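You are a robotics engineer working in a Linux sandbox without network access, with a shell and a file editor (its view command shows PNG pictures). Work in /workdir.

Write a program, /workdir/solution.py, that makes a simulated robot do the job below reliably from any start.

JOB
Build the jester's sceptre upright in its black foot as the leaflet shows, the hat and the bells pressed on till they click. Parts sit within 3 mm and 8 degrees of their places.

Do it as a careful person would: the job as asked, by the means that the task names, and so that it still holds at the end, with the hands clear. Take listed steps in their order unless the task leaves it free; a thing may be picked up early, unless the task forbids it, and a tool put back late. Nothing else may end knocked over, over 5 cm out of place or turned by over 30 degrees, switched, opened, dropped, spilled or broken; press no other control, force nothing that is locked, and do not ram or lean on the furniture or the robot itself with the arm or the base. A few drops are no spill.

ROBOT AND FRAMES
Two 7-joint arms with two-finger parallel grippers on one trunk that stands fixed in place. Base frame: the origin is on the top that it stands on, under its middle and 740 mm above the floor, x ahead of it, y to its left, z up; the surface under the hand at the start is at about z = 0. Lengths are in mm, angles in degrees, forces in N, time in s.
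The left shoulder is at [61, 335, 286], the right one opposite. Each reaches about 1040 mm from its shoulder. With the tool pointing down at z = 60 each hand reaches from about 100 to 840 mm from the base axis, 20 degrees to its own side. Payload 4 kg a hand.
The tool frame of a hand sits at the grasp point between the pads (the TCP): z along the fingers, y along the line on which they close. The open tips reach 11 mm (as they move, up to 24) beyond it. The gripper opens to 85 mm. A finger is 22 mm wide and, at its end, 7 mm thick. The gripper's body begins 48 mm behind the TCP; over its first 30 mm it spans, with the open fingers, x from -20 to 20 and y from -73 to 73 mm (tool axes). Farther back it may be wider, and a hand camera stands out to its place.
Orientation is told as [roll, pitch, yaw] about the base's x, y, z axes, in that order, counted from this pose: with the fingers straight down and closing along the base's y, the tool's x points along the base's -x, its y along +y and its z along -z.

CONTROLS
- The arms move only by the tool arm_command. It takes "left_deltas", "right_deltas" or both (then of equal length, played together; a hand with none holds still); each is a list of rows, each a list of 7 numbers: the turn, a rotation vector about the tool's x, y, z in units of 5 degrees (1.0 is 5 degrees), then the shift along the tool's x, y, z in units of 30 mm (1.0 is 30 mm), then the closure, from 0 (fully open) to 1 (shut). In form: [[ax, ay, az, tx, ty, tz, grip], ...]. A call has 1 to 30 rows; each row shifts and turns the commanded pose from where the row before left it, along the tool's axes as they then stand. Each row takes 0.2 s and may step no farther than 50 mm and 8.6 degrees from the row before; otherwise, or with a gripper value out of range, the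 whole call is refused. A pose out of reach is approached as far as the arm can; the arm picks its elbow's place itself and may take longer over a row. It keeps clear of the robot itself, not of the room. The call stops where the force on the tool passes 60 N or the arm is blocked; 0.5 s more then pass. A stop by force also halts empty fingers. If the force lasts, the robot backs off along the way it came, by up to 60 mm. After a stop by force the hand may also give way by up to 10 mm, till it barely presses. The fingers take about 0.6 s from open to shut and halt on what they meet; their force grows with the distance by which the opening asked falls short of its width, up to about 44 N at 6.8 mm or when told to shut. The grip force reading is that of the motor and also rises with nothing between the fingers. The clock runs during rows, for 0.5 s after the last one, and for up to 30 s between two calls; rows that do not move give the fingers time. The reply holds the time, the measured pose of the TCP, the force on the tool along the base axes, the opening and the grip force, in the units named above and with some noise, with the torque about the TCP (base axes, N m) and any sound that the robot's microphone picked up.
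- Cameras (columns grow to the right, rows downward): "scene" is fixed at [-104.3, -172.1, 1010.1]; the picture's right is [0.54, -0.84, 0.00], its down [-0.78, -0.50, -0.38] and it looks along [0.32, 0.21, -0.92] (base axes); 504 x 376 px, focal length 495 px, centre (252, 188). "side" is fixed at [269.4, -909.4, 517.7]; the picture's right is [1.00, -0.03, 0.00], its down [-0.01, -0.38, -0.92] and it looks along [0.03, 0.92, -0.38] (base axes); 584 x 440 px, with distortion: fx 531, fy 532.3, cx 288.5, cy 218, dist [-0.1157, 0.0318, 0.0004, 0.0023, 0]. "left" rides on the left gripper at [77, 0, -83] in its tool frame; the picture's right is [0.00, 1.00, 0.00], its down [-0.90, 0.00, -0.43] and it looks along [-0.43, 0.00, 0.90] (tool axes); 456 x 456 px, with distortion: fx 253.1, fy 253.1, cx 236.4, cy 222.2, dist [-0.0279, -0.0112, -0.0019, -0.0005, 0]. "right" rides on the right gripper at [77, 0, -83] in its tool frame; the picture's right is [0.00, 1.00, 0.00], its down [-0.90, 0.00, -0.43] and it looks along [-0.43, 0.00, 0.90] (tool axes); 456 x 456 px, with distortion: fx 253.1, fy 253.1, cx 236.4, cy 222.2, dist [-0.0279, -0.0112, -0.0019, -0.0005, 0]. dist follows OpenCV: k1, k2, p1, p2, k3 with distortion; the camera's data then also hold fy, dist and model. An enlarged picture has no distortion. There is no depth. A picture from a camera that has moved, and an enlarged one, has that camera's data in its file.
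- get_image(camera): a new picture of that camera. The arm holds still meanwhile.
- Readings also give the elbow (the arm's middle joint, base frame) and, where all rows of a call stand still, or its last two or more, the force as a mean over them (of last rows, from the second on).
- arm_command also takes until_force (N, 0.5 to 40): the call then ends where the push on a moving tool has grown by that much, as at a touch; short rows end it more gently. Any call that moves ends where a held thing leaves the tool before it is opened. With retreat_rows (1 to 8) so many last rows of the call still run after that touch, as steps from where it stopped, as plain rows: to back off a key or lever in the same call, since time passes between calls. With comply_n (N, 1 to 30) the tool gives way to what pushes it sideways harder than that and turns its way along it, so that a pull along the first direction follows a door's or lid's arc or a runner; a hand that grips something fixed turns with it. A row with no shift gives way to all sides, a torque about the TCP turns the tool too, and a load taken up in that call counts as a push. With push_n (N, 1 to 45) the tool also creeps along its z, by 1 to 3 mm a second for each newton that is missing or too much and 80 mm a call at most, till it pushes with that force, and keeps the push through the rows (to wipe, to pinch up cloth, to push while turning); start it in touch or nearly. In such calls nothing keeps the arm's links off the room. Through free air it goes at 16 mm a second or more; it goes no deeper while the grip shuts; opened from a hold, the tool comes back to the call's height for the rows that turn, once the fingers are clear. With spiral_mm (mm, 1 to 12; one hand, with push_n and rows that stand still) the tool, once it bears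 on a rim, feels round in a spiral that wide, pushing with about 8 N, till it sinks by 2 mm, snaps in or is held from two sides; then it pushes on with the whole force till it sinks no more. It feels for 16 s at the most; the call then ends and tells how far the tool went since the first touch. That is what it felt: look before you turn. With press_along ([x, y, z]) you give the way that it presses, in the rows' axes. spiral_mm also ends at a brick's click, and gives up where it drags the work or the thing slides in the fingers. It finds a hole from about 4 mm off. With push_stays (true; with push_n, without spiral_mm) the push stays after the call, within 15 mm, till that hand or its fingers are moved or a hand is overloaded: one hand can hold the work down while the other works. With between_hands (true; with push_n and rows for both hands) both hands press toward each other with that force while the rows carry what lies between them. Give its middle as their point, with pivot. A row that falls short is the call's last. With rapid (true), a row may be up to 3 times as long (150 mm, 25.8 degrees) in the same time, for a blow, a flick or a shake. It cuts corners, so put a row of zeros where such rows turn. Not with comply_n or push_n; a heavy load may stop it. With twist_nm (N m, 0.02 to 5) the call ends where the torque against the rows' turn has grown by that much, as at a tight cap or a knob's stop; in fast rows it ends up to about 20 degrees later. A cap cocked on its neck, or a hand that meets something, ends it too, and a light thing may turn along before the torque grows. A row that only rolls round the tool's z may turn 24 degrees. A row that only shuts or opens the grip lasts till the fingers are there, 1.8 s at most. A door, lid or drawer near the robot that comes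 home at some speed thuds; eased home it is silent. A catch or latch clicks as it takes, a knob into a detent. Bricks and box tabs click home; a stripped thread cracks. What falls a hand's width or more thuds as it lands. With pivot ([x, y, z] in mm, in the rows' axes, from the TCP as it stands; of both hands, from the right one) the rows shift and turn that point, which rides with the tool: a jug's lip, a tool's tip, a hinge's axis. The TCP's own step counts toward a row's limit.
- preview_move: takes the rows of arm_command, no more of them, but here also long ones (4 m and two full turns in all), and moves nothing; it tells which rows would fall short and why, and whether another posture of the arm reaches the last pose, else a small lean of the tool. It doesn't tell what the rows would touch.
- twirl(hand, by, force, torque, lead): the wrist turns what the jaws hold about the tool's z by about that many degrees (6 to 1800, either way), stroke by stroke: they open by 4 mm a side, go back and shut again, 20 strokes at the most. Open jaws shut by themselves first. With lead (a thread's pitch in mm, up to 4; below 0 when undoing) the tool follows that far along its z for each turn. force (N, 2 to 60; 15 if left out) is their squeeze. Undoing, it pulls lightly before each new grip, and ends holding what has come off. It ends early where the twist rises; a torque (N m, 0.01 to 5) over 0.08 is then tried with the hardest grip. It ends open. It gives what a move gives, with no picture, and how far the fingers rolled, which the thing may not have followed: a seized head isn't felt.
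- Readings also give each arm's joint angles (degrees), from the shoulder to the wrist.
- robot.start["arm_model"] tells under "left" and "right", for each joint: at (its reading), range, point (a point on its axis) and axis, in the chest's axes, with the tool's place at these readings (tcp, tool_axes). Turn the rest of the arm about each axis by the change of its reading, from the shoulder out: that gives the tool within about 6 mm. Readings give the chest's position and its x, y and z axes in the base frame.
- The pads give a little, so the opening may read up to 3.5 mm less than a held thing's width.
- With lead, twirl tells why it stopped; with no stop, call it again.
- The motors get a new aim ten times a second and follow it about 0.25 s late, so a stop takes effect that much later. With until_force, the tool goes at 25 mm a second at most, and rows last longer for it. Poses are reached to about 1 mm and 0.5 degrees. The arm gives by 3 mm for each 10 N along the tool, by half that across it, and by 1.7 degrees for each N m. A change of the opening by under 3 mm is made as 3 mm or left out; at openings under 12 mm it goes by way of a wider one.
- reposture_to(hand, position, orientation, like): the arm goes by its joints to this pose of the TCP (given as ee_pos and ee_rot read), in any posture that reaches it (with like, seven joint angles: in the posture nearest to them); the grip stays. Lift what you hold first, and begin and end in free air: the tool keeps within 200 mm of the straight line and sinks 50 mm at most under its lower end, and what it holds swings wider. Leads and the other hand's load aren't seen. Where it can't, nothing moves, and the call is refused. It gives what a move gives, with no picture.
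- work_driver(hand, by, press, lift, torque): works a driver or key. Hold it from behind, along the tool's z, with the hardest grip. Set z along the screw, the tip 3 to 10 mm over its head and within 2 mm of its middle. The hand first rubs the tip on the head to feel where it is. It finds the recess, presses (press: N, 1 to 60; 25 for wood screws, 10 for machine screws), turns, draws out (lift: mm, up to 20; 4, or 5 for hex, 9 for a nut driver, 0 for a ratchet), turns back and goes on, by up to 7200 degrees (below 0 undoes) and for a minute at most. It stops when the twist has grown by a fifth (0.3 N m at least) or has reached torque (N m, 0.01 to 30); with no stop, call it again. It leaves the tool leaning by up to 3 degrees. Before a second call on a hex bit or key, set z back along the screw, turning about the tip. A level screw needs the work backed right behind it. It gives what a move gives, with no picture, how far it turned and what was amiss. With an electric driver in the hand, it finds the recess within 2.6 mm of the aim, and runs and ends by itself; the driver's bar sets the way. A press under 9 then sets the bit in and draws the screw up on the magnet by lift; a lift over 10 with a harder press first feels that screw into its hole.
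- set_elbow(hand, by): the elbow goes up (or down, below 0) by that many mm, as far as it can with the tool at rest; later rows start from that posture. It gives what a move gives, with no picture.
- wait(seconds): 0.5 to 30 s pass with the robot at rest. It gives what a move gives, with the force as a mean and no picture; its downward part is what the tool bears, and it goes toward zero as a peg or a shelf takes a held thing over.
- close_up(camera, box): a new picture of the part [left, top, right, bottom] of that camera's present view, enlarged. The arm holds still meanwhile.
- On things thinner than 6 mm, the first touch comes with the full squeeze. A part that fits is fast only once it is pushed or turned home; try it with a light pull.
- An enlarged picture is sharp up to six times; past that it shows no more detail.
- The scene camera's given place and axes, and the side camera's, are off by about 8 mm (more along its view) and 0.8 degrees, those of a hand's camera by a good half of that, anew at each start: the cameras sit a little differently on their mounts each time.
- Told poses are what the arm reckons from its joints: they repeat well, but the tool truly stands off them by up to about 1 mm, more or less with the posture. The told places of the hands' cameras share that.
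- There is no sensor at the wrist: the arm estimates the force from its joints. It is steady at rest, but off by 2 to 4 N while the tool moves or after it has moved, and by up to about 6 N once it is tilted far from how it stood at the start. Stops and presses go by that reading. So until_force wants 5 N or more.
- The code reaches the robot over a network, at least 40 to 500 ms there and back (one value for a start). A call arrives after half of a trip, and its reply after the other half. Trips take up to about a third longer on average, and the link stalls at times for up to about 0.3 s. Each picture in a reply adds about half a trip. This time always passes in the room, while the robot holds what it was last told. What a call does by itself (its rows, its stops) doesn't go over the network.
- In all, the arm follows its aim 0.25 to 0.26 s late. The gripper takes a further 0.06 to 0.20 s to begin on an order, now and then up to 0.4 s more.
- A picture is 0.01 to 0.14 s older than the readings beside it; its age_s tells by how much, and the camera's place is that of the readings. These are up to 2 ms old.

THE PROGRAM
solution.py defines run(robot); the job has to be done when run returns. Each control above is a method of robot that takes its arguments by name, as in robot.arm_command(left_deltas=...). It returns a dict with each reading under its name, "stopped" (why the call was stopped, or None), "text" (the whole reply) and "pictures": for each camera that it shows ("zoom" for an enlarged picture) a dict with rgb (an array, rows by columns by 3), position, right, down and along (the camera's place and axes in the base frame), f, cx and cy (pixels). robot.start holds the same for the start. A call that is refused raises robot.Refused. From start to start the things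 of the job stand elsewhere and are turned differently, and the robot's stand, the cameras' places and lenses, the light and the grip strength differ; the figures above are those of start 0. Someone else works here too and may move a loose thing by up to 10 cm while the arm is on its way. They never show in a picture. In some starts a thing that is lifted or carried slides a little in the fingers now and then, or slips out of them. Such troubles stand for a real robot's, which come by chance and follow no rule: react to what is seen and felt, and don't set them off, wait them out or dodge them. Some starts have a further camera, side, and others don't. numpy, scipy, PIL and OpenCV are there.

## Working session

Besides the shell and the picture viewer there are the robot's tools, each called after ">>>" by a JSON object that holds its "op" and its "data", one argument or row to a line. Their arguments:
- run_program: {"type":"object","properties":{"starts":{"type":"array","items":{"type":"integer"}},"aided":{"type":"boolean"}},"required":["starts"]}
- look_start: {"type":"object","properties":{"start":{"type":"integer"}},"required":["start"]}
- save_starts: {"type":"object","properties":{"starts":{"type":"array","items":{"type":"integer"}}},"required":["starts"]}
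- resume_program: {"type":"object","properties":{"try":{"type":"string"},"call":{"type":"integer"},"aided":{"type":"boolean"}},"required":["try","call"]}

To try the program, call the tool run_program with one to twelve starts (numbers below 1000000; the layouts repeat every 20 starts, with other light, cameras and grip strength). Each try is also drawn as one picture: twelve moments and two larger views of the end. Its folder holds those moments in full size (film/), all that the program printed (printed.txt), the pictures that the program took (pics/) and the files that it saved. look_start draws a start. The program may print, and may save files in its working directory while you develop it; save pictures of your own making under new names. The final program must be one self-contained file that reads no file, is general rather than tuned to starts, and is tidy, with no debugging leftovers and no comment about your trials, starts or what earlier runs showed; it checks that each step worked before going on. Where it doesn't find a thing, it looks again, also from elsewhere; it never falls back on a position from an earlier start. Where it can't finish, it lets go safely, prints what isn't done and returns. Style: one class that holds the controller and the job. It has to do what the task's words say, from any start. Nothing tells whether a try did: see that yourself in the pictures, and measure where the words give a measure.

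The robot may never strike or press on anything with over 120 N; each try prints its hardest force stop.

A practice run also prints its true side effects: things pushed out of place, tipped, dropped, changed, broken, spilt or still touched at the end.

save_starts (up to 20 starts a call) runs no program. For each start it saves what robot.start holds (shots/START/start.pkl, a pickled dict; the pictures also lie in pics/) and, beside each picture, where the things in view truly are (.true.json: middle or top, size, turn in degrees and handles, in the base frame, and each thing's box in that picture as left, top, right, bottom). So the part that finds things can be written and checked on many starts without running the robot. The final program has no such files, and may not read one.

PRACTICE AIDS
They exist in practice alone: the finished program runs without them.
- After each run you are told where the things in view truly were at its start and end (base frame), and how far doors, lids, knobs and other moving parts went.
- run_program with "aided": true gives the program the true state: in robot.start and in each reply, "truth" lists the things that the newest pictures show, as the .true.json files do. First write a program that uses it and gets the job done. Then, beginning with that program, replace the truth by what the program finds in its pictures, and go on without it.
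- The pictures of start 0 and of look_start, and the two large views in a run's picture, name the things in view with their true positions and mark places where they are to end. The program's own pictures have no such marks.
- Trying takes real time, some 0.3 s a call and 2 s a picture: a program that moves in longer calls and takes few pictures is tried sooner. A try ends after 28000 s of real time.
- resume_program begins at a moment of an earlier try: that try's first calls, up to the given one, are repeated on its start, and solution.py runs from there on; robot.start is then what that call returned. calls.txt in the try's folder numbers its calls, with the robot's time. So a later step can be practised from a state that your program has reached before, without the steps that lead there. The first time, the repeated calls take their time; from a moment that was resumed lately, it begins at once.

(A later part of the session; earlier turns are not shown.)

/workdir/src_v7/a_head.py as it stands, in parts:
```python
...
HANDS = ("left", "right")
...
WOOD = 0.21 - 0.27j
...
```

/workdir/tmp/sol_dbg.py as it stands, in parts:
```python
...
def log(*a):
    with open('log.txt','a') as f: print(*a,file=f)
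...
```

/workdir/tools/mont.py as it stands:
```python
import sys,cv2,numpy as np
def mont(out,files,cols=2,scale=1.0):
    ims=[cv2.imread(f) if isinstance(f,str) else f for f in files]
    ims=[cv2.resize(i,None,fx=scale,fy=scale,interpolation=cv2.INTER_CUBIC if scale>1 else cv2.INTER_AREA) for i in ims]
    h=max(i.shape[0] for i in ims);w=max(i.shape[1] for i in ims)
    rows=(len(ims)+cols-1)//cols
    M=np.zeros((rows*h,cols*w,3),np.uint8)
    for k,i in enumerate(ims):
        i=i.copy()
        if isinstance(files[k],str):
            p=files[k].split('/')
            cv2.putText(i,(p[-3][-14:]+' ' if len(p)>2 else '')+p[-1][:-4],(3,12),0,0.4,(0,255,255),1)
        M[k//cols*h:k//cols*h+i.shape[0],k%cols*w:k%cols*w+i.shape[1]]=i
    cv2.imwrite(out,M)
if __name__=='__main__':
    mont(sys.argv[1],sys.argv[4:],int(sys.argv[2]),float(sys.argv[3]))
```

>>> {"op": "run_program", "data": {
  "starts": [136,137,138,139,140,141,142,143,144,145,146,147]
}}

```text
start 136: the program ran to its end; ended at 794 s after 574 calls; force stops 0; side effects: none; picture: runs/029_start136/film.png
truly, at the start (base frame, mm): striped stick middle [418.0, -285.0, 117.0], turned -90.0 degrees; green bead middle [263.0, 37.0, 19.0], turned -55.0 degrees; yellow bead middle [275.0, 127.0, 19.0], turned 14.0 degrees; red bead middle [344.0, 39.0, 19.0], turned -55.0 degrees; large lilac ruff middle [408.0, 40.0, 23.0], turned -90.0 degrees; small pink ruff middle [398.0, 130.0, 23.0], turned -90.0 degrees; jester head middle [408.0, -70.0, 30.0], turned -90.0 degrees; jester hat middle [381.0, -157.0, 23.0], turned -86.0 degrees; gold bell middle [286.0, -218.0, 19.0], turned 25.0 degrees; gold bell middle [344.0, -205.0, 19.0], turned -115.0 degrees; gold bell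 middle [253.0, -277.0, 19.0], turned 17.0 degrees; teal painting t-shirt middle [570.0, -564.0, 36.0], its own corners (two of the hem, then the upper outer ends) [[649.0, -559.0, 5.0], [577.0, -568.0, 5.0], [521.0, -466.0, 5.0], [625.0, -641.0, 5.0]], the middle of its top edge [486.0, -541.0, 9.0], 20% lying open; shirt basket middle [573.0, -555.0, 45.0], turned 90.0 degrees; sceptre leaflet middle [632.0, -109.0, 133.0], turned -90.0 degrees; folded teal t-shirt middle [313.0, -605.0, 31.0], turned -89.0 degrees; sceptre work board middle [343.0, -70.0, 18.0], turned -90.0 degrees
truly, at the end (base frame, mm): striped stick middle [298.0, -70.0, 123.0], turned -91.0 degrees; green bead middle [298.0, -70.0, 119.0], turned -52.0 degrees; yellow bead middle [297.0, -70.0, 134.0], turned 25.0 degrees; red bead middle [298.0, -70.0, 150.0], turned -64.0 degrees; large lilac ruff middle [298.0, -70.0, 162.0], turned -92.0 degrees; small pink ruff middle [298.0, -70.0, 169.0], turned -92.0 degrees; jester head middle [298.0, -70.0, 191.0], turned -91.0 degrees; jester hat middle [298.0, -70.0, 236.0], turned -89.0 degrees; gold bell middle [297.0, -30.0, 258.0], turned 87.0 degrees; gold bell middle [298.0, -70.0, 263.0], turned -115.0 degrees; gold bell middle [298.0, -110.0, 258.0], turned 76.0 degrees; folded teal t-shirt middle [313.0, -605.0, 31.0], turned -89.0 degrees; folded teal t-shirt middle [323.0, -601.0, 10.0], turned -91.0 degrees; red tape gun middle [187.0, -836.0, 29.0], turned 10.0 degrees; teal painting t-shirt middle [570.0, -564.0, 36.0], its own corners (two of the hem, then the upper outer ends) [[649.0, -559.0, 5.0], [577.0, -568.0, 5.0], [521.0, -466.0, 5.0], [625.0, -641.0, 5.0]], the middle of its top edge [486.0, -541.0, 9.0], 20% lying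 open
The sceptre is built.

start 137: the program ran to its end; ended at 954 s after 518 calls; force stops 0; side effects: none; picture: runs/029_start137/film.png
truly, at the start (base frame, mm): striped stick middle [418.0, -235.0, 117.0], turned -90.0 degrees; green bead middle [391.0, 10.0, 19.0], turned 85.0 degrees; yellow bead middle [288.0, 150.0, 19.0], turned -90.0 degrees; red bead middle [341.0, 117.0, 19.0], turned -90.0 degrees; large lilac ruff middle [408.0, 90.0, 23.0], turned -90.0 degrees; small pink ruff middle [398.0, 180.0, 23.0], turned -90.0 degrees; jester head middle [421.0, -54.0, 30.0], turned 31.0 degrees; jester hat middle [419.0, -142.0, 23.0], turned -7.0 degrees; gold bell middle [279.0, 189.0, 19.0], turned 127.0 degrees; gold bell middle [378.0, -220.0, 19.0], turned 103.0 degrees; gold bell middle [341.0, -104.0, 19.0], turned 62.0 degrees; sceptre leaflet middle [606.0, -69.0, 133.0], turned -93.0 degrees; sceptre work board middle [343.0, -20.0, 18.0], turned -90.0 degrees; iron foot middle [298.0, -20.0, 26.0], turned -90.0 degrees
truly, at the end (base frame, mm): striped stick middle [298.0, -20.0, 123.0], turned -90.0 degrees; green bead middle [298.0, -19.0, 119.0], turned 86.0 degrees; yellow bead middle [298.0, -19.0, 134.0], turned -94.0 degrees; red bead middle [299.0, -20.0, 150.0], turned -85.0 degrees; large lilac ruff middle [299.0, -20.0, 162.0], turned -91.0 degrees; small pink ruff middle [299.0, -19.0, 169.0], turned -91.0 degrees; jester head middle [299.0, -20.0, 191.0], turned -91.0 degrees; jester hat middle [298.0, -20.0, 236.0], turned -90.0 degrees; gold bell middle [298.0, -60.0, 258.0], turned -173.0 degrees; gold bell middle [298.0, -20.0, 263.0], turned 103.0 degrees; gold bell middle [298.0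, 20.0, 258.0], turned 32.0 degrees; folded teal t-shirt middle [313.0, -555.0, 31.0], turned -89.0 degrees; folded teal t-shirt middle [323.0, -551.0, 10.0], turned -91.0 degrees; red tape gun middle [187.0, -786.0, 29.0], turned 10.0 degrees
The sceptre is built.

start 138: the program ran to its end; ended at 871 s after 563 calls; force stops 0; side effects: none; picture: runs/029_start138/film.png
truly, at the start (base frame, mm): striped stick middle [418.0, -385.0, 117.0], turned -90.0 degrees; green bead middle [338.0, -292.0, 19.0], turned -66.0 degrees; yellow bead middle [312.0, 19.0, 19.0], turned 125.0 degrees; red bead middle [263.0, 5.0, 19.0], turned 24.0 degrees; large lilac ruff middle [408.0, -60.0, 23.0], turned -90.0 degrees; small pink ruff middle [398.0, 30.0, 23.0], turned -90.0 degrees; jester head middle [272.0, -270.0, 30.0], turned -81.0 degrees; jester hat middle [334.0, -378.0, 23.0], turned 112.0 degrees; gold bell middle [433.0, -283.0, 19.0], turned 74.0 degrees; gold bell middle [377.0, -115.0, 19.0], turned -41.0 degrees; gold bell middle [259.0, -371.0, 19.0], turned -171.0 degrees; teal painting t-shirt middle [570.0, -664.0, 36.0], its own corners (two of the hem, then the upper outer ends) [[649.0, -659.0, 5.0], [577.0, -668.0, 5.0], [521.0, -566.0, 5.0], [625.0, -741.0, 5.0]], the middle of its top edge [486.0, -641.0, 9.0], 20% lying open; folded teal t-shirt middle [313.0, -705.0, 31.0], turned -89.0 degrees; shirt basket middle [573.0, -655.0, 45.0], turned 90.0 degrees; folded teal t-shirt middle [323.0, -701.0, 10.0], turned -91.0 degrees; sceptre leaflet middle [621.0, -233.0, 133.0], turned -89.0 degrees
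truly, at the end (base frame, mm): striped stick middle [298.0, -170.0, 123.0], turned -90.0 degrees; green bead middle [298.0, -170.0, 119.0], turned -73.0 degrees; yellow bead middle [299.0, -170.0, 134.0], turned 122.0 degrees; red bead middle [298.0, -169.0, 150.0], turned 26.0 degrees; large lilac ruff middle [298.0, -169.0, 162.0], turned -90.0 degrees; small pink ruff middle [299.0, -170.0, 169.0], turned -90.0 degrees; jester head middle [299.0, -169.0, 191.0], turned -90.0 degrees; jester hat middle [298.0, -170.0, 236.0], turned -90.0 degrees; gold bell middle [298.0, -170.0, 263.0], turned 74.0 degrees; gold bell middle [298.0, -210.0, 258.0], turned -41.0 degrees; gold bell middle [299.0, -130.0, 258.0], turned 130.0 degrees; folded teal t-shirt middle [313.0, -705.0, 31.0], turned -89.0 degrees; folded teal t-shirt middle [323.0, -701.0, 10.0], turned -91.0 degrees; teal painting t-shirt middle [570.0, -664.0, 36.0], its own corners (two of the hem, then the upper outer ends) [[649.0, -659.0, 5.0], [577.0, -668.0, 5.0], [521.0, -566.0, 5.0], [625.0, -741.0, 5.0]], the middle of its top edge [486.0, -641.0, 9.0], 20% lying open; red tape gun middle [187.0, -936.0, 29.0], turned 10.0 degrees; shirt basket middle [573.0, -655.0, 45.0], turned 90.0 degrees
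Trouble: the fingers missed the red bead
The sceptre is built.

start 139: the program ran to its end; ended at 746 s after 499 calls; force stops 0; side effects: none; picture: runs/029_start139/film.png
truly, at the start (base frame, mm): striped stick middle [418.0, -335.0, 117.0], turned -90.0 degrees; green bead middle [268.0, 66.0, 19.0], turned -162.0 degrees; yellow bead middle [403.0, -193.0, 19.0], turned -112.0 degrees; red bead middle [341.0, 17.0, 19.0], turned -90.0 degrees; large lilac ruff middle [408.0, -10.0, 23.0], turned -90.0 degrees; small pink ruff middle [398.0, 80.0, 23.0], turned -90.0 degrees; jester head middle [396.0, -131.0, 30.0], turned -2.0 degrees; jester hat middle [409.0, -261.0, 23.0], turned -10.0 degrees; gold bell middle [353.0, -40.0, 19.0], turned 143.0 degrees; gold bell middle [253.0, -197.0, 19.0], turned -142.0 degrees; gold bell middle [352.0, -330.0, 19.0], turned 117.0 degrees; sceptre leaflet middle [629.0, -101.0, 133.0], turned -90.0 degrees; teal painting t-shirt middle [570.0, -614.0, 36.0], its own corners (two of the hem, then the upper outer ends) [[649.0, -609.0, 5.0], [577.0, -618.0, 5.0], [521.0, -516.0, 5.0], [625.0, -691.0, 5.0]], the middle of its top edge [486.0, -591.0, 9.0], 20% lying open; shirt basket middle [573.0, -605.0, 45.0], turned 90.0 degrees; folded teal t-shirt middle [313.0, -655.0, 31.0], turned -89.0 degrees; folded teal t-shirt middle [323.0, -651.0, 10.0], turned -91.0 degrees
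truly, at the end (base frame, mm): striped stick middle [298.0, -120.0, 123.0], turned -92.0 degrees; green bead middle [298.0, -120.0, 119.0], turned -165.0 degrees; yellow bead middle [298.0, -120.0, 134.0], turned -120.0 degrees; red bead middle [299.0, -120.0, 150.0], turned -78.0 degrees; large lilac ruff middle [299.0, -120.0, 162.0], turned -66.0 degrees; small pink ruff middle [299.0, -120.0, 169.0], turned -134.0 degrees; jester head middle [298.0, -119.0, 191.0], turned -90.0 degrees; jester hat middle [298.0, -120.0, 237.0], turned -90.0 degrees; gold bell middle [353.0, -40.0, 19.0], turned 143.0 degrees; gold bell middle [250.0, 201.0, 7.0], turned -38.0 degrees; gold bell middle [298.0, -120.0, 264.0], turned 118.0 degrees; folded teal t-shirt middle [313.0, -655.0, 31.0], turned -89.0 degrees; folded teal t-shirt middle [323.0, -651.0, 10.0], turned -91.0 degrees; red tape gun middle [187.0, -886.0, 29.0], turned 10.0 degrees; teal painting t-shirt middle [570.0, -614.0, 36.0], its own corners (two of the hem, then the upper outer ends) [[649.0, -609.0, 5.0], [577.0, -618.0, 5.0], [521.0, -516.0, 5.0], [625.0, -691.0, 5.0]], the middle of its top edge [486.0, -591.0, 9.0], 20% lying open; shirt basket middle [573.0, -605.0, 45.0], turned 90.0 degrees
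Trouble: the left hand was stopped on its way
Trouble: no hand can take the bell 2 where it is
Trouble: no hand can take the bell 2 where it is
Trouble: no hand can take the bell 2 where it is
Trouble: no hand can take the bell 2 where it is
Trouble: no hand can take the bell 2 where it is
Not done: bell 2, bell 3

start 140: the program ran to its end; ended at 769 s after 551 calls; force stops 0; side effects: none; picture: runs/029_start140/film.png
truly, at the start (base frame, mm): striped stick middle [318.0, -235.0, 117.0], turned -90.0 degrees; green bead middle [196.0, 65.0, 19.0], turned 165.0 degrees; yellow bead middle [160.0, 186.0, 19.0], turned -79.0 degrees; red bead middle [194.0, 142.0, 19.0], turned 164.0 degrees; large lilac ruff middle [308.0, 90.0, 23.0], turned -90.0 degrees; small pink ruff middle [298.0, 180.0, 23.0], turned -90.0 degrees; jester head middle [292.0, 8.0, 30.0], turned 12.0 degrees; jester hat middle [329.0, -134.0, 23.0], turned -26.0 degrees; gold bell middle [241.0, -200.0, 19.0], turned 63.0 degrees; gold bell middle [278.0, -46.0, 19.0], turned 77.0 degrees; gold bell middle [170.0, -134.0, 19.0], turned 135.0 degrees; teal painting t-shirt middle [470.0, -514.0, 36.0], its own corners (two of the hem, then the upper outer ends) [[549.0, -510.0, 5.0], [477.0, -518.0, 5.0], [421.0, -416.0, 5.0], [525.0, -591.0, 5.0]], the middle of its top edge [386.0, -491.0, 9.0], 20% lying open; shirt basket middle [473.0, -505.0, 45.0], turned 90.0 degrees; sceptre leaflet middle [510.0, -103.0, 133.0], turned -92.0 degrees; folded teal t-shirt middle [213.0, -555.0, 31.0], turned -89.0 degrees; folded teal t-shirt middle [223.0, -551.0, 10.0], turned -91.0 degrees
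truly, at the end (base frame, mm): striped stick middle [198.0, -20.0, 123.0], turned -90.0 degrees; green bead middle [198.0, -20.0, 119.0], turned 164.0 degrees; yellow bead middle [198.0, -20.0, 134.0], turned -76.0 degrees; red bead middle [199.0, -19.0, 150.0], turned 170.0 degrees; large lilac ruff middle [198.0, -19.0, 162.0], turned -90.0 degrees; small pink ruff middle [198.0, -19.0, 169.0], turned -90.0 degrees; jester head middle [198.0, -19.0, 191.0], turned -90.0 degrees; jester hat middle [198.0, -19.0, 237.0], turned -90.0 degrees; gold bell middle [198.0, 21.0, 259.0], turned 63.0 degrees; gold bell middle [198.0, -19.0, 264.0], turned 77.0 degrees; gold bell middle [199.0, -59.0, 259.0], turned 151.0 degrees; folded teal t-shirt middle [213.0, -555.0, 31.0], turned -89.0 degrees; folded teal t-shirt middle [223.0, -551.0, 10.0], turned -91.0 degrees; red tape gun middle [87.0, -786.0, 29.0], turned 10.0 degrees; teal painting t-shirt middle [470.0, -514.0, 36.0], its own corners (two of the hem, then the upper outer ends) [[549.0, -510.0, 5.0], [477.0, -518.0, 5.0], [421.0, -416.0, 5.0], [525.0, -591.0, 5.0]], the middle of its top edge [386.0, -491.0, 9.0], 20% lying open; shirt basket middle [473.0, -505.0, 45.0], turned 90.0 degrees
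The sceptre is built.

start 141: the program ran to its end; ended at 760 s after 533 calls; force stops 0; side effects: none; picture: runs/029_start141/film.png
truly, at the start (base frame, mm): striped stick middle [418.0, -285.0, 117.0], turned -90.0 degrees; green bead middle [260.0, 15.0, 19.0], turned -145.0 degrees; yellow bead middle [298.0, 128.0, 19.0], turned 81.0 degrees; red bead middle [341.0, 67.0, 19.0], turned -90.0 degrees; large lilac ruff middle [408.0, 40.0, 23.0], turned -90.0 degrees; small pink ruff middle [398.0, 130.0, 23.0], turned -90.0 degrees; jester head middle [421.0, -58.0, 30.0], turned -143.0 degrees; jester hat middle [388.0, -185.0, 36.0], turned -90.0 degrees; gold bell middle [331.0, -207.0, 19.0], turned -13.0 degrees; gold bell middle [430.0, -152.0, 19.0], turned 110.0 degrees; gold bell middle [342.0, -253.0, 19.0], turned -60.0 degrees; sceptre leaflet middle [623.0, -76.0, 133.0], turned -92.0 degrees; sceptre work board middle [343.0, -70.0, 18.0], turned -90.0 degrees; iron foot middle [298.0, -70.0, 26.0], turned -90.0 degrees; teal painting t-shirt middle [570.0, -564.0, 36.0], its own corners (two of the hem, then the upper outer ends) [[649.0, -559.0, 5.0], [577.0, -568.0, 5.0], [521.0, -466.0, 5.0], [625.0, -641.0, 5.0]], the middle of its top edge [486.0, -541.0, 9.0], 20% lying open; shirt basket middle [573.0, -555.0, 45.0], turned 90.0 degrees
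truly, at the end (base frame, mm): striped stick middle [298.0, -70.0, 123.0], turned -90.0 degrees; green bead middle [298.0, -70.0, 119.0], turned -140.0 degrees; yellow bead middle [298.0, -70.0, 134.0], turned 90.0 degrees; red bead middle [298.0, -70.0, 150.0], turned -85.0 degrees; large lilac ruff middle [299.0, -70.0, 162.0], turned -90.0 degrees; small pink ruff middle [298.0, -70.0, 169.0], turned -92.0 degrees; jester head middle [298.0, -70.0, 191.0], turned -90.0 degrees; jester hat middle [298.0, -70.0, 236.0], turned -90.0 degrees; gold bell middle [298.0, -110.0, 258.0], turned -14.0 degrees; gold bell middle [298.0, -70.0, 263.0], turned 109.0 degrees; gold bell middle [298.0, -30.0, 258.0], turned -45.0 degrees; folded teal t-shirt middle [313.0, -605.0, 31.0], turned -89.0 degrees; folded teal t-shirt middle [323.0, -601.0, 10.0], turned -91.0 degrees; red tape gun middle [187.0, -836.0, 29.0], turned 10.0 degrees; teal painting t-shirt middle [570.0, -564.0, 36.0], its own corners (two of the hem, then the upper outer ends) [[649.0, -559.0, 5.0], [577.0, -568.0, 5.0], [521.0, -466.0, 5.0], [625.0, -641.0, 5.0]], the middle of its top edge [486.0, -541.0, 9.0], 20% lying open
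The sceptre is built.

start 142: the program ran to its end; ended at 787 s after 524 calls; force stops 0; side effects: none; picture: runs/029_start142/film.png
truly, at the start (base frame, mm): striped stick middle [418.0, -235.0, 117.0], turned -90.0 degrees; green bead middle [332.0, 165.0, 19.0], turned 49.0 degrees; yellow bead middle [284.0, 84.0, 19.0], turned -127.0 degrees; red bead middle [277.0, 177.0, 19.0], turned -67.0 degrees; large lilac ruff middle [408.0, 90.0, 23.0], turned -90.0 degrees; small pink ruff middle [398.0, 180.0, 23.0], turned -90.0 degrees; jester head middle [422.0, -31.0, 30.0], turned 175.0 degrees; jester hat middle [388.0, -135.0, 36.0], turned -90.0 degrees; gold bell middle [346.0, -118.0, 19.0], turned -133.0 degrees; gold bell middle [271.0, -203.0, 19.0], turned 160.0 degrees; gold bell middle [360.0, -216.0, 19.0], turned 24.0 degrees; teal painting t-shirt middle [570.0, -514.0, 36.0], its own corners (two of the hem, then the upper outer ends) [[649.0, -509.0, 5.0], [577.0, -518.0, 5.0], [521.0, -416.0, 5.0], [625.0, -591.0, 5.0]], the middle of its top edge [486.0, -491.0, 9.0], 20% lying open; shirt basket middle [573.0, -505.0, 45.0], turned 90.0 degrees; iron foot middle [298.0, -20.0, 26.0], turned -90.0 degrees; sceptre work board middle [343.0, -20.0, 18.0], turned -90.0 degrees; sceptre leaflet middle [610.0, -49.0, 133.0], turned -86.0 degrees
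truly, at the end (base frame, mm): striped stick middle [298.0, -20.0, 123.0], turned -90.0 degrees; green bead middle [299.0, -19.0, 119.0], turned 48.0 degrees; yellow bead middle [298.0, -20.0, 134.0], turned -126.0 degrees; red bead middle [298.0, -20.0, 150.0], turned -67.0 degrees; large lilac ruff middle [298.0, -20.0, 162.0], turned -91.0 degrees; small pink ruff middle [298.0, -19.0, 169.0], turned -89.0 degrees; jester head middle [298.0, -19.0, 191.0], turned -90.0 degrees; jester hat middle [298.0, -20.0, 237.0], turned -90.0 degrees; gold bell middle [298.0, -60.0, 259.0], turned -138.0 degrees; gold bell middle [298.0, 20.0, 259.0], turned 160.0 degrees; gold bell middle [298.0, -20.0, 264.0], turned 23.0 degrees; folded teal t-shirt middle [313.0, -555.0, 31.0], turned -89.0 degrees; folded teal t-shirt middle [323.0, -551.0, 10.0], turned -91.0 degrees; red tape gun middle [187.0, -786.0, 29.0], turned 10.0 degrees
The sceptre is built.

start 143: the program ran to its end; ended at 789 s after 570 calls; force stops 0; side effects: none; picture: runs/029_start143/film.png
truly, at the start (base frame, mm): striped stick middle [418.0, -185.0, 117.0], turned -90.0 degrees; green bead middle [340.0, 113.0, 19.0], turned 179.0 degrees; yellow bead middle [262.0, 138.0, 19.0], turned -103.0 degrees; red bead middle [341.0, 167.0, 19.0], turned -90.0 degrees; large lilac ruff middle [408.0, 140.0, 23.0], turned -90.0 degrees; small pink ruff middle [398.0, 230.0, 23.0], turned -90.0 degrees; jester head middle [402.0, -9.0, 30.0], turned -30.0 degrees; jester hat middle [258.0, -170.0, 23.0], turned 172.0 degrees; gold bell middle [377.0, -74.0, 19.0], turned 124.0 degrees; gold bell middle [417.0, -140.0, 19.0], turned -165.0 degrees; gold bell middle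 [340.0, -180.0, 19.0], turned 97.0 degrees; sceptre work board middle [343.0, 30.0, 18.0], turned -90.0 degrees; iron foot middle [298.0, 30.0, 26.0], turned -90.0 degrees; sceptre leaflet middle [606.0, -14.0, 133.0], turned -86.0 degrees; teal painting t-shirt middle [570.0, -464.0, 36.0], its own corners (two of the hem, then the upper outer ends) [[649.0, -460.0, 5.0], [577.0, -468.0, 5.0], [521.0, -366.0, 5.0], [625.0, -541.0, 5.0]], the middle of its top edge [486.0, -441.0, 9.0], 20% lying open; shirt basket middle [573.0, -455.0, 45.0], turned 90.0 degrees
truly, at the end (base frame, mm): striped stick middle [298.0, 30.0, 123.0], turned -92.0 degrees; green bead middle [298.0, 30.0, 119.0], turned -179.0 degrees; yellow bead middle [298.0, 31.0, 134.0], turned -115.0 degrees; red bead middle [298.0, 30.0, 150.0], turned -86.0 degrees; large lilac ruff middle [298.0, 30.0, 162.0], turned -88.0 degrees; small pink ruff middle [298.0, 31.0, 169.0], turned -88.0 degrees; jester head middle [298.0, 30.0, 191.0], turned -88.0 degrees; jester hat middle [298.0, 30.0, 237.0], turned -89.0 degrees; gold bell middle [299.0, -10.0, 259.0], turned -179.0 degrees; gold bell middle [298.0, 30.0, 264.0], turned -164.0 degrees; gold bell middle [297.0, 70.0, 259.0], turned 118.0 degrees; red tape gun middle [187.0, -736.0, 29.0], turned 10.0 degrees; folded teal t-shirt middle [313.0, -505.0, 31.0], turned -89.0 degrees; folded teal t-shirt middle [323.0, -501.0, 10.0], turned -91.0 degrees; brown carton left top flap middle [278.0, -910.0, 8.0], turned to 0.0 degrees (shut 90.0, open 0.0)
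truly, parts that move: brown carton left top flap turns from 90 (shut) to 0 (open) degrees: 0 at the start, 0 to 0 on the way, 0 at the end
The sceptre is built.

start 144: the program ran to its end; ended at 765 s after 537 calls; force stops 0; side effects: none; picture: runs/029_start144/film.png
truly, at the start (base frame, mm): striped stick middle [318.0, -235.0, 117.0], turned -90.0 degrees; green bead middle [177.0, 105.0, 19.0], turned -168.0 degrees; yellow bead middle [163.0, 184.0, 19.0], turned 144.0 degrees; red bead middle [241.0, 117.0, 19.0], turned -90.0 degrees; large lilac ruff middle [308.0, 90.0, 23.0], turned -90.0 degrees; small pink ruff middle [298.0, 180.0, 23.0], turned -90.0 degrees; jester head middle [308.0, -20.0, 30.0], turned -90.0 degrees; jester hat middle [313.0, -158.0, 23.0], turned -41.0 degrees; gold bell middle [227.0, -136.0, 19.0], turned -54.0 degrees; gold bell middle [198.0, -175.0, 19.0], turned -90.0 degrees; gold bell middle [177.0, -140.0, 19.0], turned 24.0 degrees; sceptre leaflet middle [520.0, -63.0, 133.0], turned -89.0 degrees; teal painting t-shirt middle [470.0, -514.0, 36.0], its own corners (two of the hem, then the upper outer ends) [[549.0, -510.0, 5.0], [477.0, -518.0, 5.0], [421.0, -416.0, 5.0], [525.0, -591.0, 5.0]], the middle of its top edge [386.0, -491.0, 9.0], 20% lying open; shirt basket middle [473.0, -505.0, 45.0], turned 90.0 degrees; sceptre work board middle [243.0, -20.0, 18.0], turned -90.0 degrees; iron foot middle [198.0, -20.0, 26.0], turned -90.0 degrees
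truly, at the end (base frame, mm): striped stick middle [198.0, -20.0, 123.0], turned -90.0 degrees; green bead middle [198.0, -20.0, 119.0], turned -164.0 degrees; yellow bead middle [198.0, -20.0, 134.0], turned 135.0 degrees; red bead middle [198.0, -20.0, 150.0], turned -90.0 degrees; large lilac ruff middle [199.0, -20.0, 162.0], turned -90.0 degrees; small pink ruff middle [198.0, -20.0, 169.0], turned -89.0 degrees; jester head middle [198.0, -20.0, 191.0], turned -87.0 degrees; jester hat middle [198.0, -20.0, 236.0], turned -89.0 degrees; gold bell middle [198.0, 20.0, 258.0], turned -8.0 degrees; gold bell middle [199.0, -60.0, 258.0], turned -44.0 degrees; gold bell middle [198.0, -20.0, 263.0], turned 24.0 degrees; folded teal t-shirt middle [213.0, -555.0, 31.0], turned -89.0 degrees; folded teal t-shirt middle [223.0, -551.0, 10.0], turned -91.0 degrees; red tape gun middle [87.0, -786.0, 29.0], turned 10.0 degrees; teal painting t-shirt middle [470.0, -514.0, 36.0], its own corners (two of the hem, then the upper outer ends) [[549.0, -510.0, 5.0], [477.0, -518.0, 5.0], [421.0, -416.0, 5.0], [525.0, -591.0, 5.0]], the middle of its top edge [386.0, -491.0, 9.0], 20% lying open; shirt basket middle [473.0, -505.0, 45.0], turned 90.0 degrees
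The sceptre is built.

start 145: the program ran to its end; ended at 906 s after 517 calls; force stops 0; side effects: none; picture: runs/029_start145/film.png
truly, at the start (base frame, mm): striped stick middle [418.0, -335.0, 117.0], turned -90.0 degrees; green bead middle [356.0, -322.0, 19.0], turned 20.0 degrees; yellow bead middle [269.0, 84.0, 19.0], turned -46.0 degrees; red bead middle [309.0, 34.0, 19.0], turned 115.0 degrees; large lilac ruff middle [408.0, -10.0, 23.0], turned -90.0 degrees; small pink ruff middle [398.0, 80.0, 23.0], turned -90.0 degrees; jester head middle [431.0, -127.0, 30.0], turned 59.0 degrees; jester hat middle [388.0, -235.0, 36.0], turned -90.0 degrees; gold bell middle [269.0, -226.0, 19.0], turned -112.0 degrees; gold bell middle [429.0, -199.0, 19.0], turned 8.0 degrees; gold bell middle [267.0, -29.0, 19.0], turned -162.0 degrees; sceptre leaflet middle [609.0, -167.0, 133.0], turned -87.0 degrees; sceptre work board middle [343.0, -120.0, 18.0], turned -90.0 degrees; iron foot middle [298.0, -120.0, 26.0], turned -90.0 degrees; folded teal t-shirt middle [313.0, -655.0, 31.0], turned -89.0 degrees; teal painting t-shirt middle [570.0, -614.0, 36.0], its own corners (two of the hem, then the upper outer ends) [[649.0, -609.0, 5.0], [577.0, -618.0, 5.0], [521.0, -516.0, 5.0], [625.0, -691.0, 5.0]], the middle of its top edge [486.0, -591.0, 9.0], 20% lying open
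truly, at the end (base frame, mm): striped stick middle [298.0, -120.0, 123.0], turned -90.0 degrees; green bead middle [298.0, -120.0, 119.0], turned 19.0 degrees; yellow bead middle [299.0, -120.0, 134.0], turned -51.0 degrees; red bead middle [298.0, -119.0, 150.0], turned 112.0 degrees; large lilac ruff middle [298.0, -119.0, 162.0], turned -89.0 degrees; small pink ruff middle [298.0, -119.0, 169.0], turned -90.0 degrees; jester head middle [299.0, -120.0, 191.0], turned -90.0 degrees; jester hat middle [298.0, -120.0, 236.0], turned -90.0 degrees; gold bell middle [298.0, -120.0, 263.0], turned -113.0 degrees; gold bell middle [298.0, -80.0, 258.0], turned 23.0 degrees; gold bell middle [298.0, -160.0, 258.0], turned -162.0 degrees; folded teal t-shirt middle [313.0, -655.0, 31.0], turned -89.0 degrees; folded teal t-shirt middle [323.0, -651.0, 10.0], turned -91.0 degrees; red tape gun middle [187.0, -886.0, 29.0], turned 10.0 degrees; teal painting t-shirt middle [570.0, -614.0, 36.0], its own corners (two of the hem, then the upper outer ends) [[649.0, -609.0, 5.0], [577.0, -618.0, 5.0], [521.0, -516.0, 5.0], [625.0, -691.0, 5.0]], the middle of its top edge [486.0, -591.0, 9.0], 20% lying open; shirt basket middle [573.0, -605.0, 45.0], turned 90.0 degrees
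The sceptre is built.

start 146: the program ran to its end; ended at 200 s after 146 calls; force stops 0; side effects: none; picture: runs/029_start146/film.png
truly, at the start (base frame, mm): striped stick middle [368.0, -185.0, 117.0], turned -90.0 degrees; green bead middle [203.0, 123.0, 19.0], turned 22.0 degrees; yellow bead middle [224.0, 176.0, 19.0], turned -176.0 degrees; red bead middle [265.0, -58.0, 19.0], turned 166.0 degrees; large lilac ruff middle [358.0, 140.0, 23.0], turned -90.0 degrees; small pink ruff middle [348.0, 230.0, 23.0], turned -90.0 degrees; jester head middle [348.0, 3.0, 30.0], turned 88.0 degrees; jester hat middle [338.0, -85.0, 36.0], turned -90.0 degrees; gold bell middle [219.0, -109.0, 19.0], turned 38.0 degrees; gold bell middle [293.0, -139.0, 19.0], turned 178.0 degrees; gold bell middle [209.0, -149.0, 19.0], turned 95.0 degrees; sceptre leaflet middle [549.0, -6.0, 133.0], turned -87.0 degrees; teal painting t-shirt middle [520.0, -464.0, 36.0], its own corners (two of the hem, then the upper outer ends) [[599.0, -460.0, 5.0], [527.0, -468.0, 5.0], [471.0, -366.0, 5.0], [575.0, -541.0, 5.0]], the middle of its top edge [436.0, -441.0, 9.0], 20% lying open; shirt basket middle [523.0, -455.0, 45.0], turned 90.0 degrees; sceptre work board middle [293.0, 30.0, 18.0], turned -90.0 degrees; iron foot middle [248.0, 30.0, 26.0], turned -90.0 degrees
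truly, at the end (base frame, mm): striped stick middle [368.0, -185.0, 117.0], turned -90.0 degrees; green bead middle [203.0, 123.0, 19.0], turned 22.0 degrees; yellow bead middle [224.0, 176.0, 19.0], turned -176.0 degrees; red bead middle [265.0, -58.0, 19.0], turned 166.0 degrees; large lilac ruff middle [358.0, 140.0, 23.0], turned -90.0 degrees; small pink ruff middle [348.0, 230.0, 23.0], turned -90.0 degrees; jester head middle [348.0, 3.0, 30.0], turned 88.0 degrees; jester hat middle [338.0, -85.0, 36.0], turned -90.0 degrees; gold bell middle [219.0, -109.0, 19.0], turned 38.0 degrees; gold bell middle [293.0, -139.0, 19.0], turned 178.0 degrees; gold bell middle [209.0, -149.0, 19.0], turned 95.0 degrees; folded teal t-shirt middle [263.0, -505.0, 31.0], turned -89.0 degrees; red tape gun middle [137.0, -736.0, 29.0], turned 10.0 degrees; folded teal t-shirt middle [273.0, -501.0, 10.0], turned -91.0 degrees; teal painting t-shirt middle [520.0, -464.0, 36.0], its own corners (two of the hem, then the upper outer ends) [[599.0, -460.0, 5.0], [527.0, -468.0, 5.0], [471.0, -366.0, 5.0], [575.0, -541.0, 5.0]], the middle of its top edge [436.0, -441.0, 9.0], 20% lying open; brown carton left top flap middle [228.0, -910.0, 8.0], turned to 0.0 degrees (shut 90.0, open 0.0)
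truly, parts that move: brown carton left top flap turns from 90 (shut) to 0 (open) degrees: 0 at the start, 0 to 0 on the way, 0 at the end
Trouble: the foot is nowhere to be seen
Trouble: the foot is nowhere to be seen
Trouble: the foot is nowhere to be seen
Trouble: the foot is nowhere to be seen
Trouble: the foot is nowhere to be seen
Trouble: the foot is nowhere to be seen
Not done: stick, green bead, yellow bead, red bead, lilac ruff, pink ruff, head, hat, bell 1, bell 2, bell 3

start 147: the program ran to its end; ended at 745 s after 545 calls; force stops 0; side effects: none; picture: runs/029_start147/film.png
truly, at the start (base frame, mm): striped stick middle [318.0, -235.0, 117.0], turned -90.0 degrees; green bead middle [199.0, 99.0, 19.0], turned -100.0 degrees; yellow bead middle [193.0, 167.0, 19.0], turned 135.0 degrees; red bead middle [250.0, 77.0, 19.0], turned 104.0 degrees; large lilac ruff middle [308.0, 90.0, 23.0], turned -90.0 degrees; small pink ruff middle [298.0, 180.0, 23.0], turned -90.0 degrees; jester head middle [308.0, -20.0, 30.0], turned -90.0 degrees; jester hat middle [326.0, -147.0, 23.0], turned -11.0 degrees; gold bell middle [203.0, -169.0, 19.0], turned 88.0 degrees; gold bell middle [238.0, -156.0, 19.0], turned 70.0 degrees; gold bell middle [157.0, -121.0, 19.0], turned -148.0 degrees; sceptre leaflet middle [512.0, -68.0, 133.0], turned -91.0 degrees; teal painting t-shirt middle [470.0, -514.0, 36.0], its own corners (two of the hem, then the upper outer ends) [[549.0, -510.0, 5.0], [477.0, -518.0, 5.0], [421.0, -416.0, 5.0], [525.0, -591.0, 5.0]], the middle of its top edge [386.0, -491.0, 9.0], 20% lying open; shirt basket middle [473.0, -505.0, 45.0], turned 90.0 degrees; sceptre work board middle [243.0, -20.0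, 18.0], turned -90.0 degrees; iron foot middle [198.0, -20.0, 26.0], turned -90.0 degrees
truly, at the end (base frame, mm): striped stick middle [198.0, -20.0, 123.0], turned -90.0 degrees; green bead middle [199.0, -20.0, 119.0], turned -98.0 degrees; yellow bead middle [199.0, -20.0, 134.0], turned 127.0 degrees; red bead middle [198.0, -20.0, 150.0], turned 101.0 degrees; large lilac ruff middle [198.0, -19.0, 162.0], turned -90.0 degrees; small pink ruff middle [198.0, -20.0, 169.0], turned -90.0 degrees; jester head middle [198.0, -20.0, 191.0], turned -91.0 degrees; jester hat middle [198.0, -20.0, 236.0], turned -90.0 degrees; gold bell middle [198.0, -60.0, 258.0], turned 42.0 degrees; gold bell middle [198.0, 20.0, 258.0], turned 9.0 degrees; gold bell middle [198.0, -20.0, 263.0], turned -148.0 degrees; folded teal t-shirt middle [213.0, -555.0, 31.0], turned -89.0 degrees; folded teal t-shirt middle [223.0, -551.0, 10.0], turned -91.0 degrees; red tape gun middle [87.0, -786.0, 29.0], turned 10.0 degrees; teal painting t-shirt middle [470.0, -514.0, 36.0], its own corners (two of the hem, then the upper outer ends) [[549.0, -510.0, 5.0], [477.0, -518.0, 5.0], [421.0, -416.0, 5.0], [525.0, -591.0, 5.0]], the middle of its top edge [386.0, -491.0, 9.0], 20% lying open; shirt basket middle [473.0, -505.0, 45.0], turned 90.0 degrees
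Trouble: the fingers missed the bell 3
The sceptre is built.
```

```bash
cd /workdir; P=runs/029_start146/pics; ls $P/*.png | head -9 | xargs -n1 basename | tr '\n' ' '; python3 tools/mont.py tmp/a.png 3 0.9 $P/000_scene.png $P/000_left.png $(ls $P/*_right.png | head -4)
```

```text
000_left.png 000_right.png 000_scene.png 000_side.png 011_right.png 014_right.png 018_right.png 021_right.png 025_right.png 
```

View /workdir/tmp/a.png

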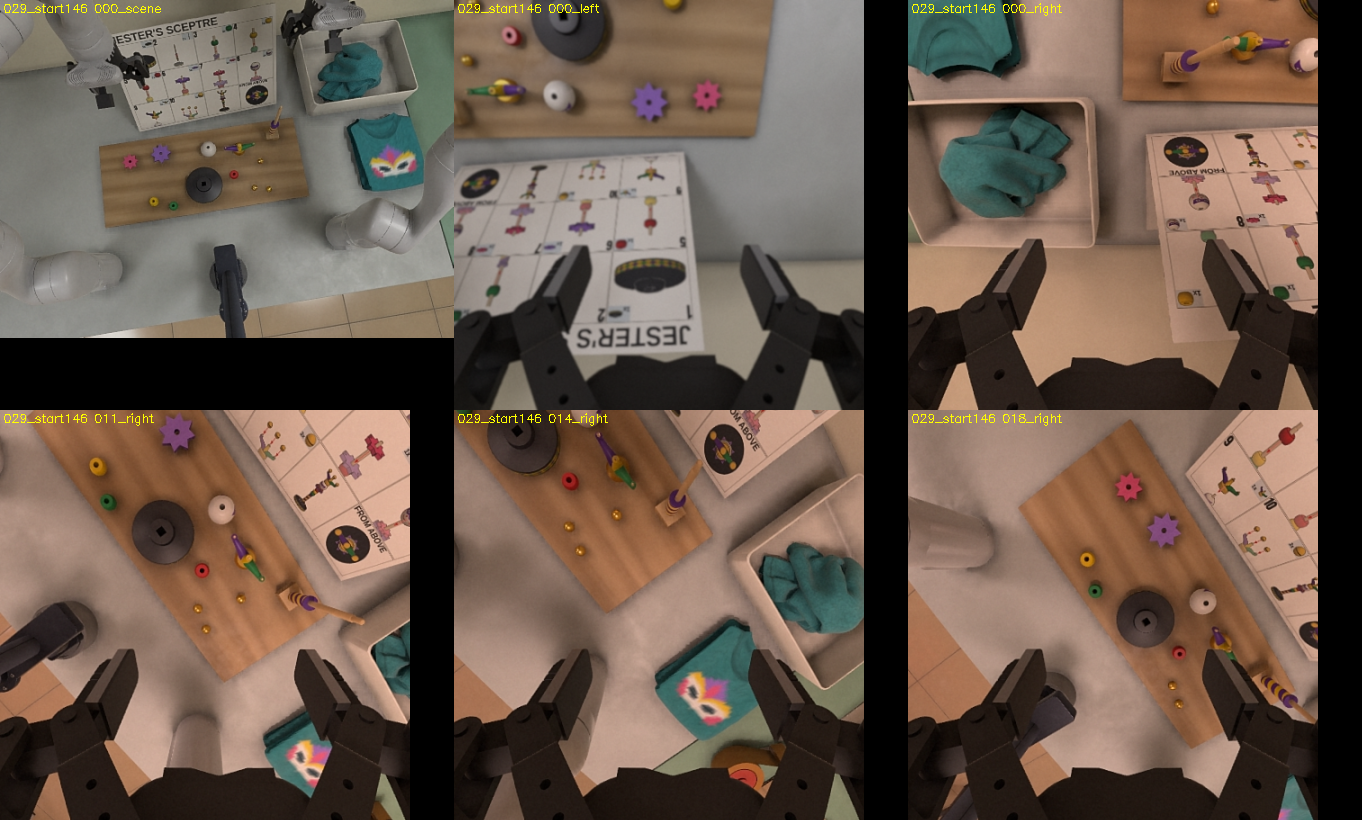

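>>> {"op": "save_starts", "data": {
  "starts": [5000,5001,5002,5003,5004,5005,5006,5007,5008,5009,5010,5011,5012,5013,5014,5015,5016,5017,5018,146]
}}

```text
shots/5000: start.pkl, pics/000_scene.true.json, pics/000_right.true.json, pics/000_left.true.json, pics/000_side.true.json
shots/5001: start.pkl, pics/000_scene.true.json, pics/000_right.true.json, pics/000_left.true.json, pics/000_side.true.json
shots/5002: start.pkl, pics/000_scene.true.json, pics/000_right.true.json, pics/000_left.true.json, pics/000_side.true.json
shots/5003: start.pkl, pics/000_scene.true.json, pics/000_right.true.json, pics/000_left.true.json, pics/000_side.true.json
shots/5004: start.pkl, pics/000_scene.true.json, pics/000_right.true.json, pics/000_left.true.json, pics/000_side.true.json
shots/5005: start.pkl, pics/000_scene.true.json, pics/000_right.true.json, pics/000_left.true.json, pics/000_side.true.json
shots/5006: start.pkl, pics/000_scene.true.json, pics/000_right.true.json, pics/000_left.true.json, pics/000_side.true.json
shots/5007: start.pkl, pics/000_scene.true.json, pics/000_right.true.json, pics/000_left.true.json, pics/000_side.true.json
shots/5008: start.pkl, pics/000_scene.true.json, pics/000_right.true.json, pics/000_left.true.json, pics/000_side.true.json
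shots/5009: start.pkl, pics/000_scene.true.json, pics/000_right.true.json, pics/000_left.true.json, pics/000_side.true.json
shots/5010: start.pkl, pics/000_scene.true.json, pics/000_right.true.json, pics/000_left.true.json, pics/000_side.true.json
shots/5011: start.pkl, pics/000_scene.true.json, pics/000_right.true.json, pics/000_left.true.json, pics/000_side.true.json
shots/5012: start.pkl, pics/000_scene.true.json, pics/000_right.true.json, pics/000_left.true.json, pics/000_side.true.json
shots/5013: start.pkl, pics/000_scene.true.json, pics/000_right.true.json, pics/000_left.true.json, pics/000_side.true.json
shots/5014: start.pkl, pics/000_scene.true.json, pics/000_right.true.json, pics/000_left.true.json, pics/000_side.true.json
shots/5015: start.pkl, pics/000_scene.true.json, pics/000_right.true.json, pics/000_left.true.json, pics/000_side.true.json
shots/5016: start.pkl, pics/000_scene.true.json, pics/000_right.true.json, pics/000_left.true.json, pics/000_side.true.json
shots/5017: start.pkl, pics/000_scene.true.json, pics/000_right.true.json, pics/000_left.true.json, pics/000_side.true.json
shots/5018: start.pkl, pics/000_scene.true.json, pics/000_right.true.json, pics/000_left.true.json, pics/000_side.true.json
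shots/146: start.pkl, pics/000_scene.true.json, pics/000_right.true.json, pics/000_left.true.json, pics/000_side.true.json
```

```bash
cd /workdir; ls shots | tr '\n' ' '
```

```text
0 1 10 11 12 13 14 146 15 16 17 18 19 2 3 4 5 5000 5001 5002 5003 5004 5005 5006 5007 5008 5009 5010 5011 5012 5013 5014 5015 5016 5017 5018 6 7 8 9 
```

```bash
cd /workdir; export OMP_NUM_THREADS=1 OPENBLAS_NUM_THREADS=1; cat > tmp/cast.py <<'EOF'
exec(open('/workdir/tools/off.py').read())
def tint(rgb):
    r,g,b=cv2.split(np.log(cv2.GaussianBlur(rgb.astype(np.float32),(0,0),.8)+6));return r-g+1j*(b-g),g
def joint(rgb):
    t,g=tint(rgb);t=t[g>np.log(45)]
    e=np.arange(-1.005,1.01,.01);H=np.histogram2d(t.real,t.imag,[e,e])[0];H=ndimage.gaussian_filter(H,2.5)
    J=H*np.roll(H,(-21,27),(0,1));i,j=np.unravel_index(J.argmax(),J.shape);return (i-100)/100+1j*(j-100)/100
def body(rgb):
    m=rgb[300:].reshape(-1,3).astype(float);p=rgb[415:450,200:280].reshape(-1,3).mean(0);l=np.log(p)
    return l[0]-l[1]+1j*(l[2]-l[1]),p[1]
seen={}
for d in glob.glob('shots/*')+glob.glob('runs/0*'):
    st=int(d.split('start')[-1].split('/')[-1])
    if os.path.exists(d+'/pics/000_left.png'): seen[st]=d
A=[]
for st,d in sorted(seen.items()):
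    for h in HANDS:
        rgb=cv2.imread(f'{d}/pics/000_{h}.png')[...,::-1];c=joint(rgb);t,g=tint(rgb);w=np.abs(t-c-WOOD)<.14
        wc=np.median(t[w].real)+1j*np.median(t[w].imag)-WOOD if w.any() else 0
        b,lev=body(rgb);f=rgb.astype(np.float32);noise=np.median(np.abs(f-cv2.medianBlur(rgb,5))[:250].mean(2))
        A.append((st,h=='right',c.real,c.imag,wc.real,wc.imag,b.real,b.imag,w.mean(),lev,np.percentile(rgb,90),noise))
A=np.array(A);np.save('tmp/cast.npy',A);print(len(A));print('st right joint(2) wood(2) body(2) woodshare bodylevel p90 noise')
print('mean',A.mean(0));print('sd',A.std(0));print('min',A.min(0));print('max',A.max(0))
print(A[np.argsort(-np.hypot(A[:,2],A[:,3]))[:14]])
for f in sorted(glob.glob('runs/029_start146/pics/*_right.png'))[:7]:
    rgb=cv2.imread(f)[...,::-1];print(f[-13:],np.round(joint(rgb),2),np.round(body(rgb),2))
EOF
python3 tmp/cast.py
```

```text
214
st right joint(2) wood(2) body(2) woodshare bodylevel p90 noise
mean [952.33   0.5   -0.02   0.01  -0.03   0.03   0.04  -0.04   0.15  57.28 162.     0.96]
sd [1885.59    0.5     0.03    0.03    0.03    0.03    0.05    0.05    0.06   41.34   22.55    0.37]
min [  0.     0.    -0.1   -0.13  -0.11  -0.12  -0.06  -0.19   0.01  16.38 101.     0.33]
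max [5018.      1.      0.2     0.1     0.19    0.12    0.3     0.19    0.29  207.2   242.      1.67]
[[ 146.      1.      0.2    -0.13    0.19   -0.12    0.3    -0.19    0.11   28.46  163.      1.  ]
 [ 134.      0.     -0.1     0.09   -0.11    0.12   -0.06    0.04    0.03   41.42  144.      1.  ]
 [5007.      1.     -0.08    0.1    -0.08    0.11   -0.05    0.09    0.09   32.16  160.      0.67]
 [ 106.      0.     -0.09    0.08   -0.1     0.1    -0.03    0.05    0.2    25.07  148.      0.67]
 [ 134.      1.     -0.08    0.07   -0.09    0.08   -0.05   -0.01    0.05   64.67  161.      1.  ]
 [ 139.      1.     -0.07    0.08   -0.08    0.09   -0.04    0.06    0.16   31.9   172.      0.33]
 [5015.      0.     -0.07    0.08   -0.09    0.11   -0.03    0.06    0.13   48.11  196.      1.67]
 [  19.      1.     -0.07    0.07   -0.08    0.07   -0.06    0.08    0.18   27.67  147.      1.  ]
 [ 104.      1.     -0.07    0.07   -0.08    0.09   -0.02   -0.02    0.05   68.86  166.      0.67]
 [ 111.      0.     -0.09    0.04   -0.1     0.07   -0.04   -0.06    0.18  113.78  152.      1.67]
 [  20.      0.     -0.08    0.05   -0.1     0.08   -0.03   -0.04    0.13   61.34  148.      0.67]
 [ 113.      0.     -0.07    0.06   -0.09    0.09   -0.02   -0.      0.21   57.47  193.      1.  ]
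 [  33.      1.     -0.08    0.04   -0.09    0.06   -0.03   -0.07    0.06  179.64  176.      1.  ]
 [ 126.      1.     -0.08    0.04   -0.09    0.05   -0.05    0.01    0.11   32.34  170.      0.67]]
000_right.png (0.2-0.13j) [ 0.3 -0.19j 28.46+0.j  ]
011_right.png (0.19-0.12j) [ 0.34-0.26j 25.88+0.j  ]
014_right.png (0.19-0.11j) [ 0.35-0.27j 24.23+0.j  ]
018_right.png (0.19-0.12j) [ 0.35-0.3j 22.96+0.j ]
021_right.png (0.2-0.12j) [ 0.35-0.3j 21.85+0.j ]
025_right.png (0.19-0.11j) [ 0.33-0.27j 26.59+0.j  ]
029_right.png (0.19-0.11j) [ 0.35-0.31j 22.7 +0.j  ]
```

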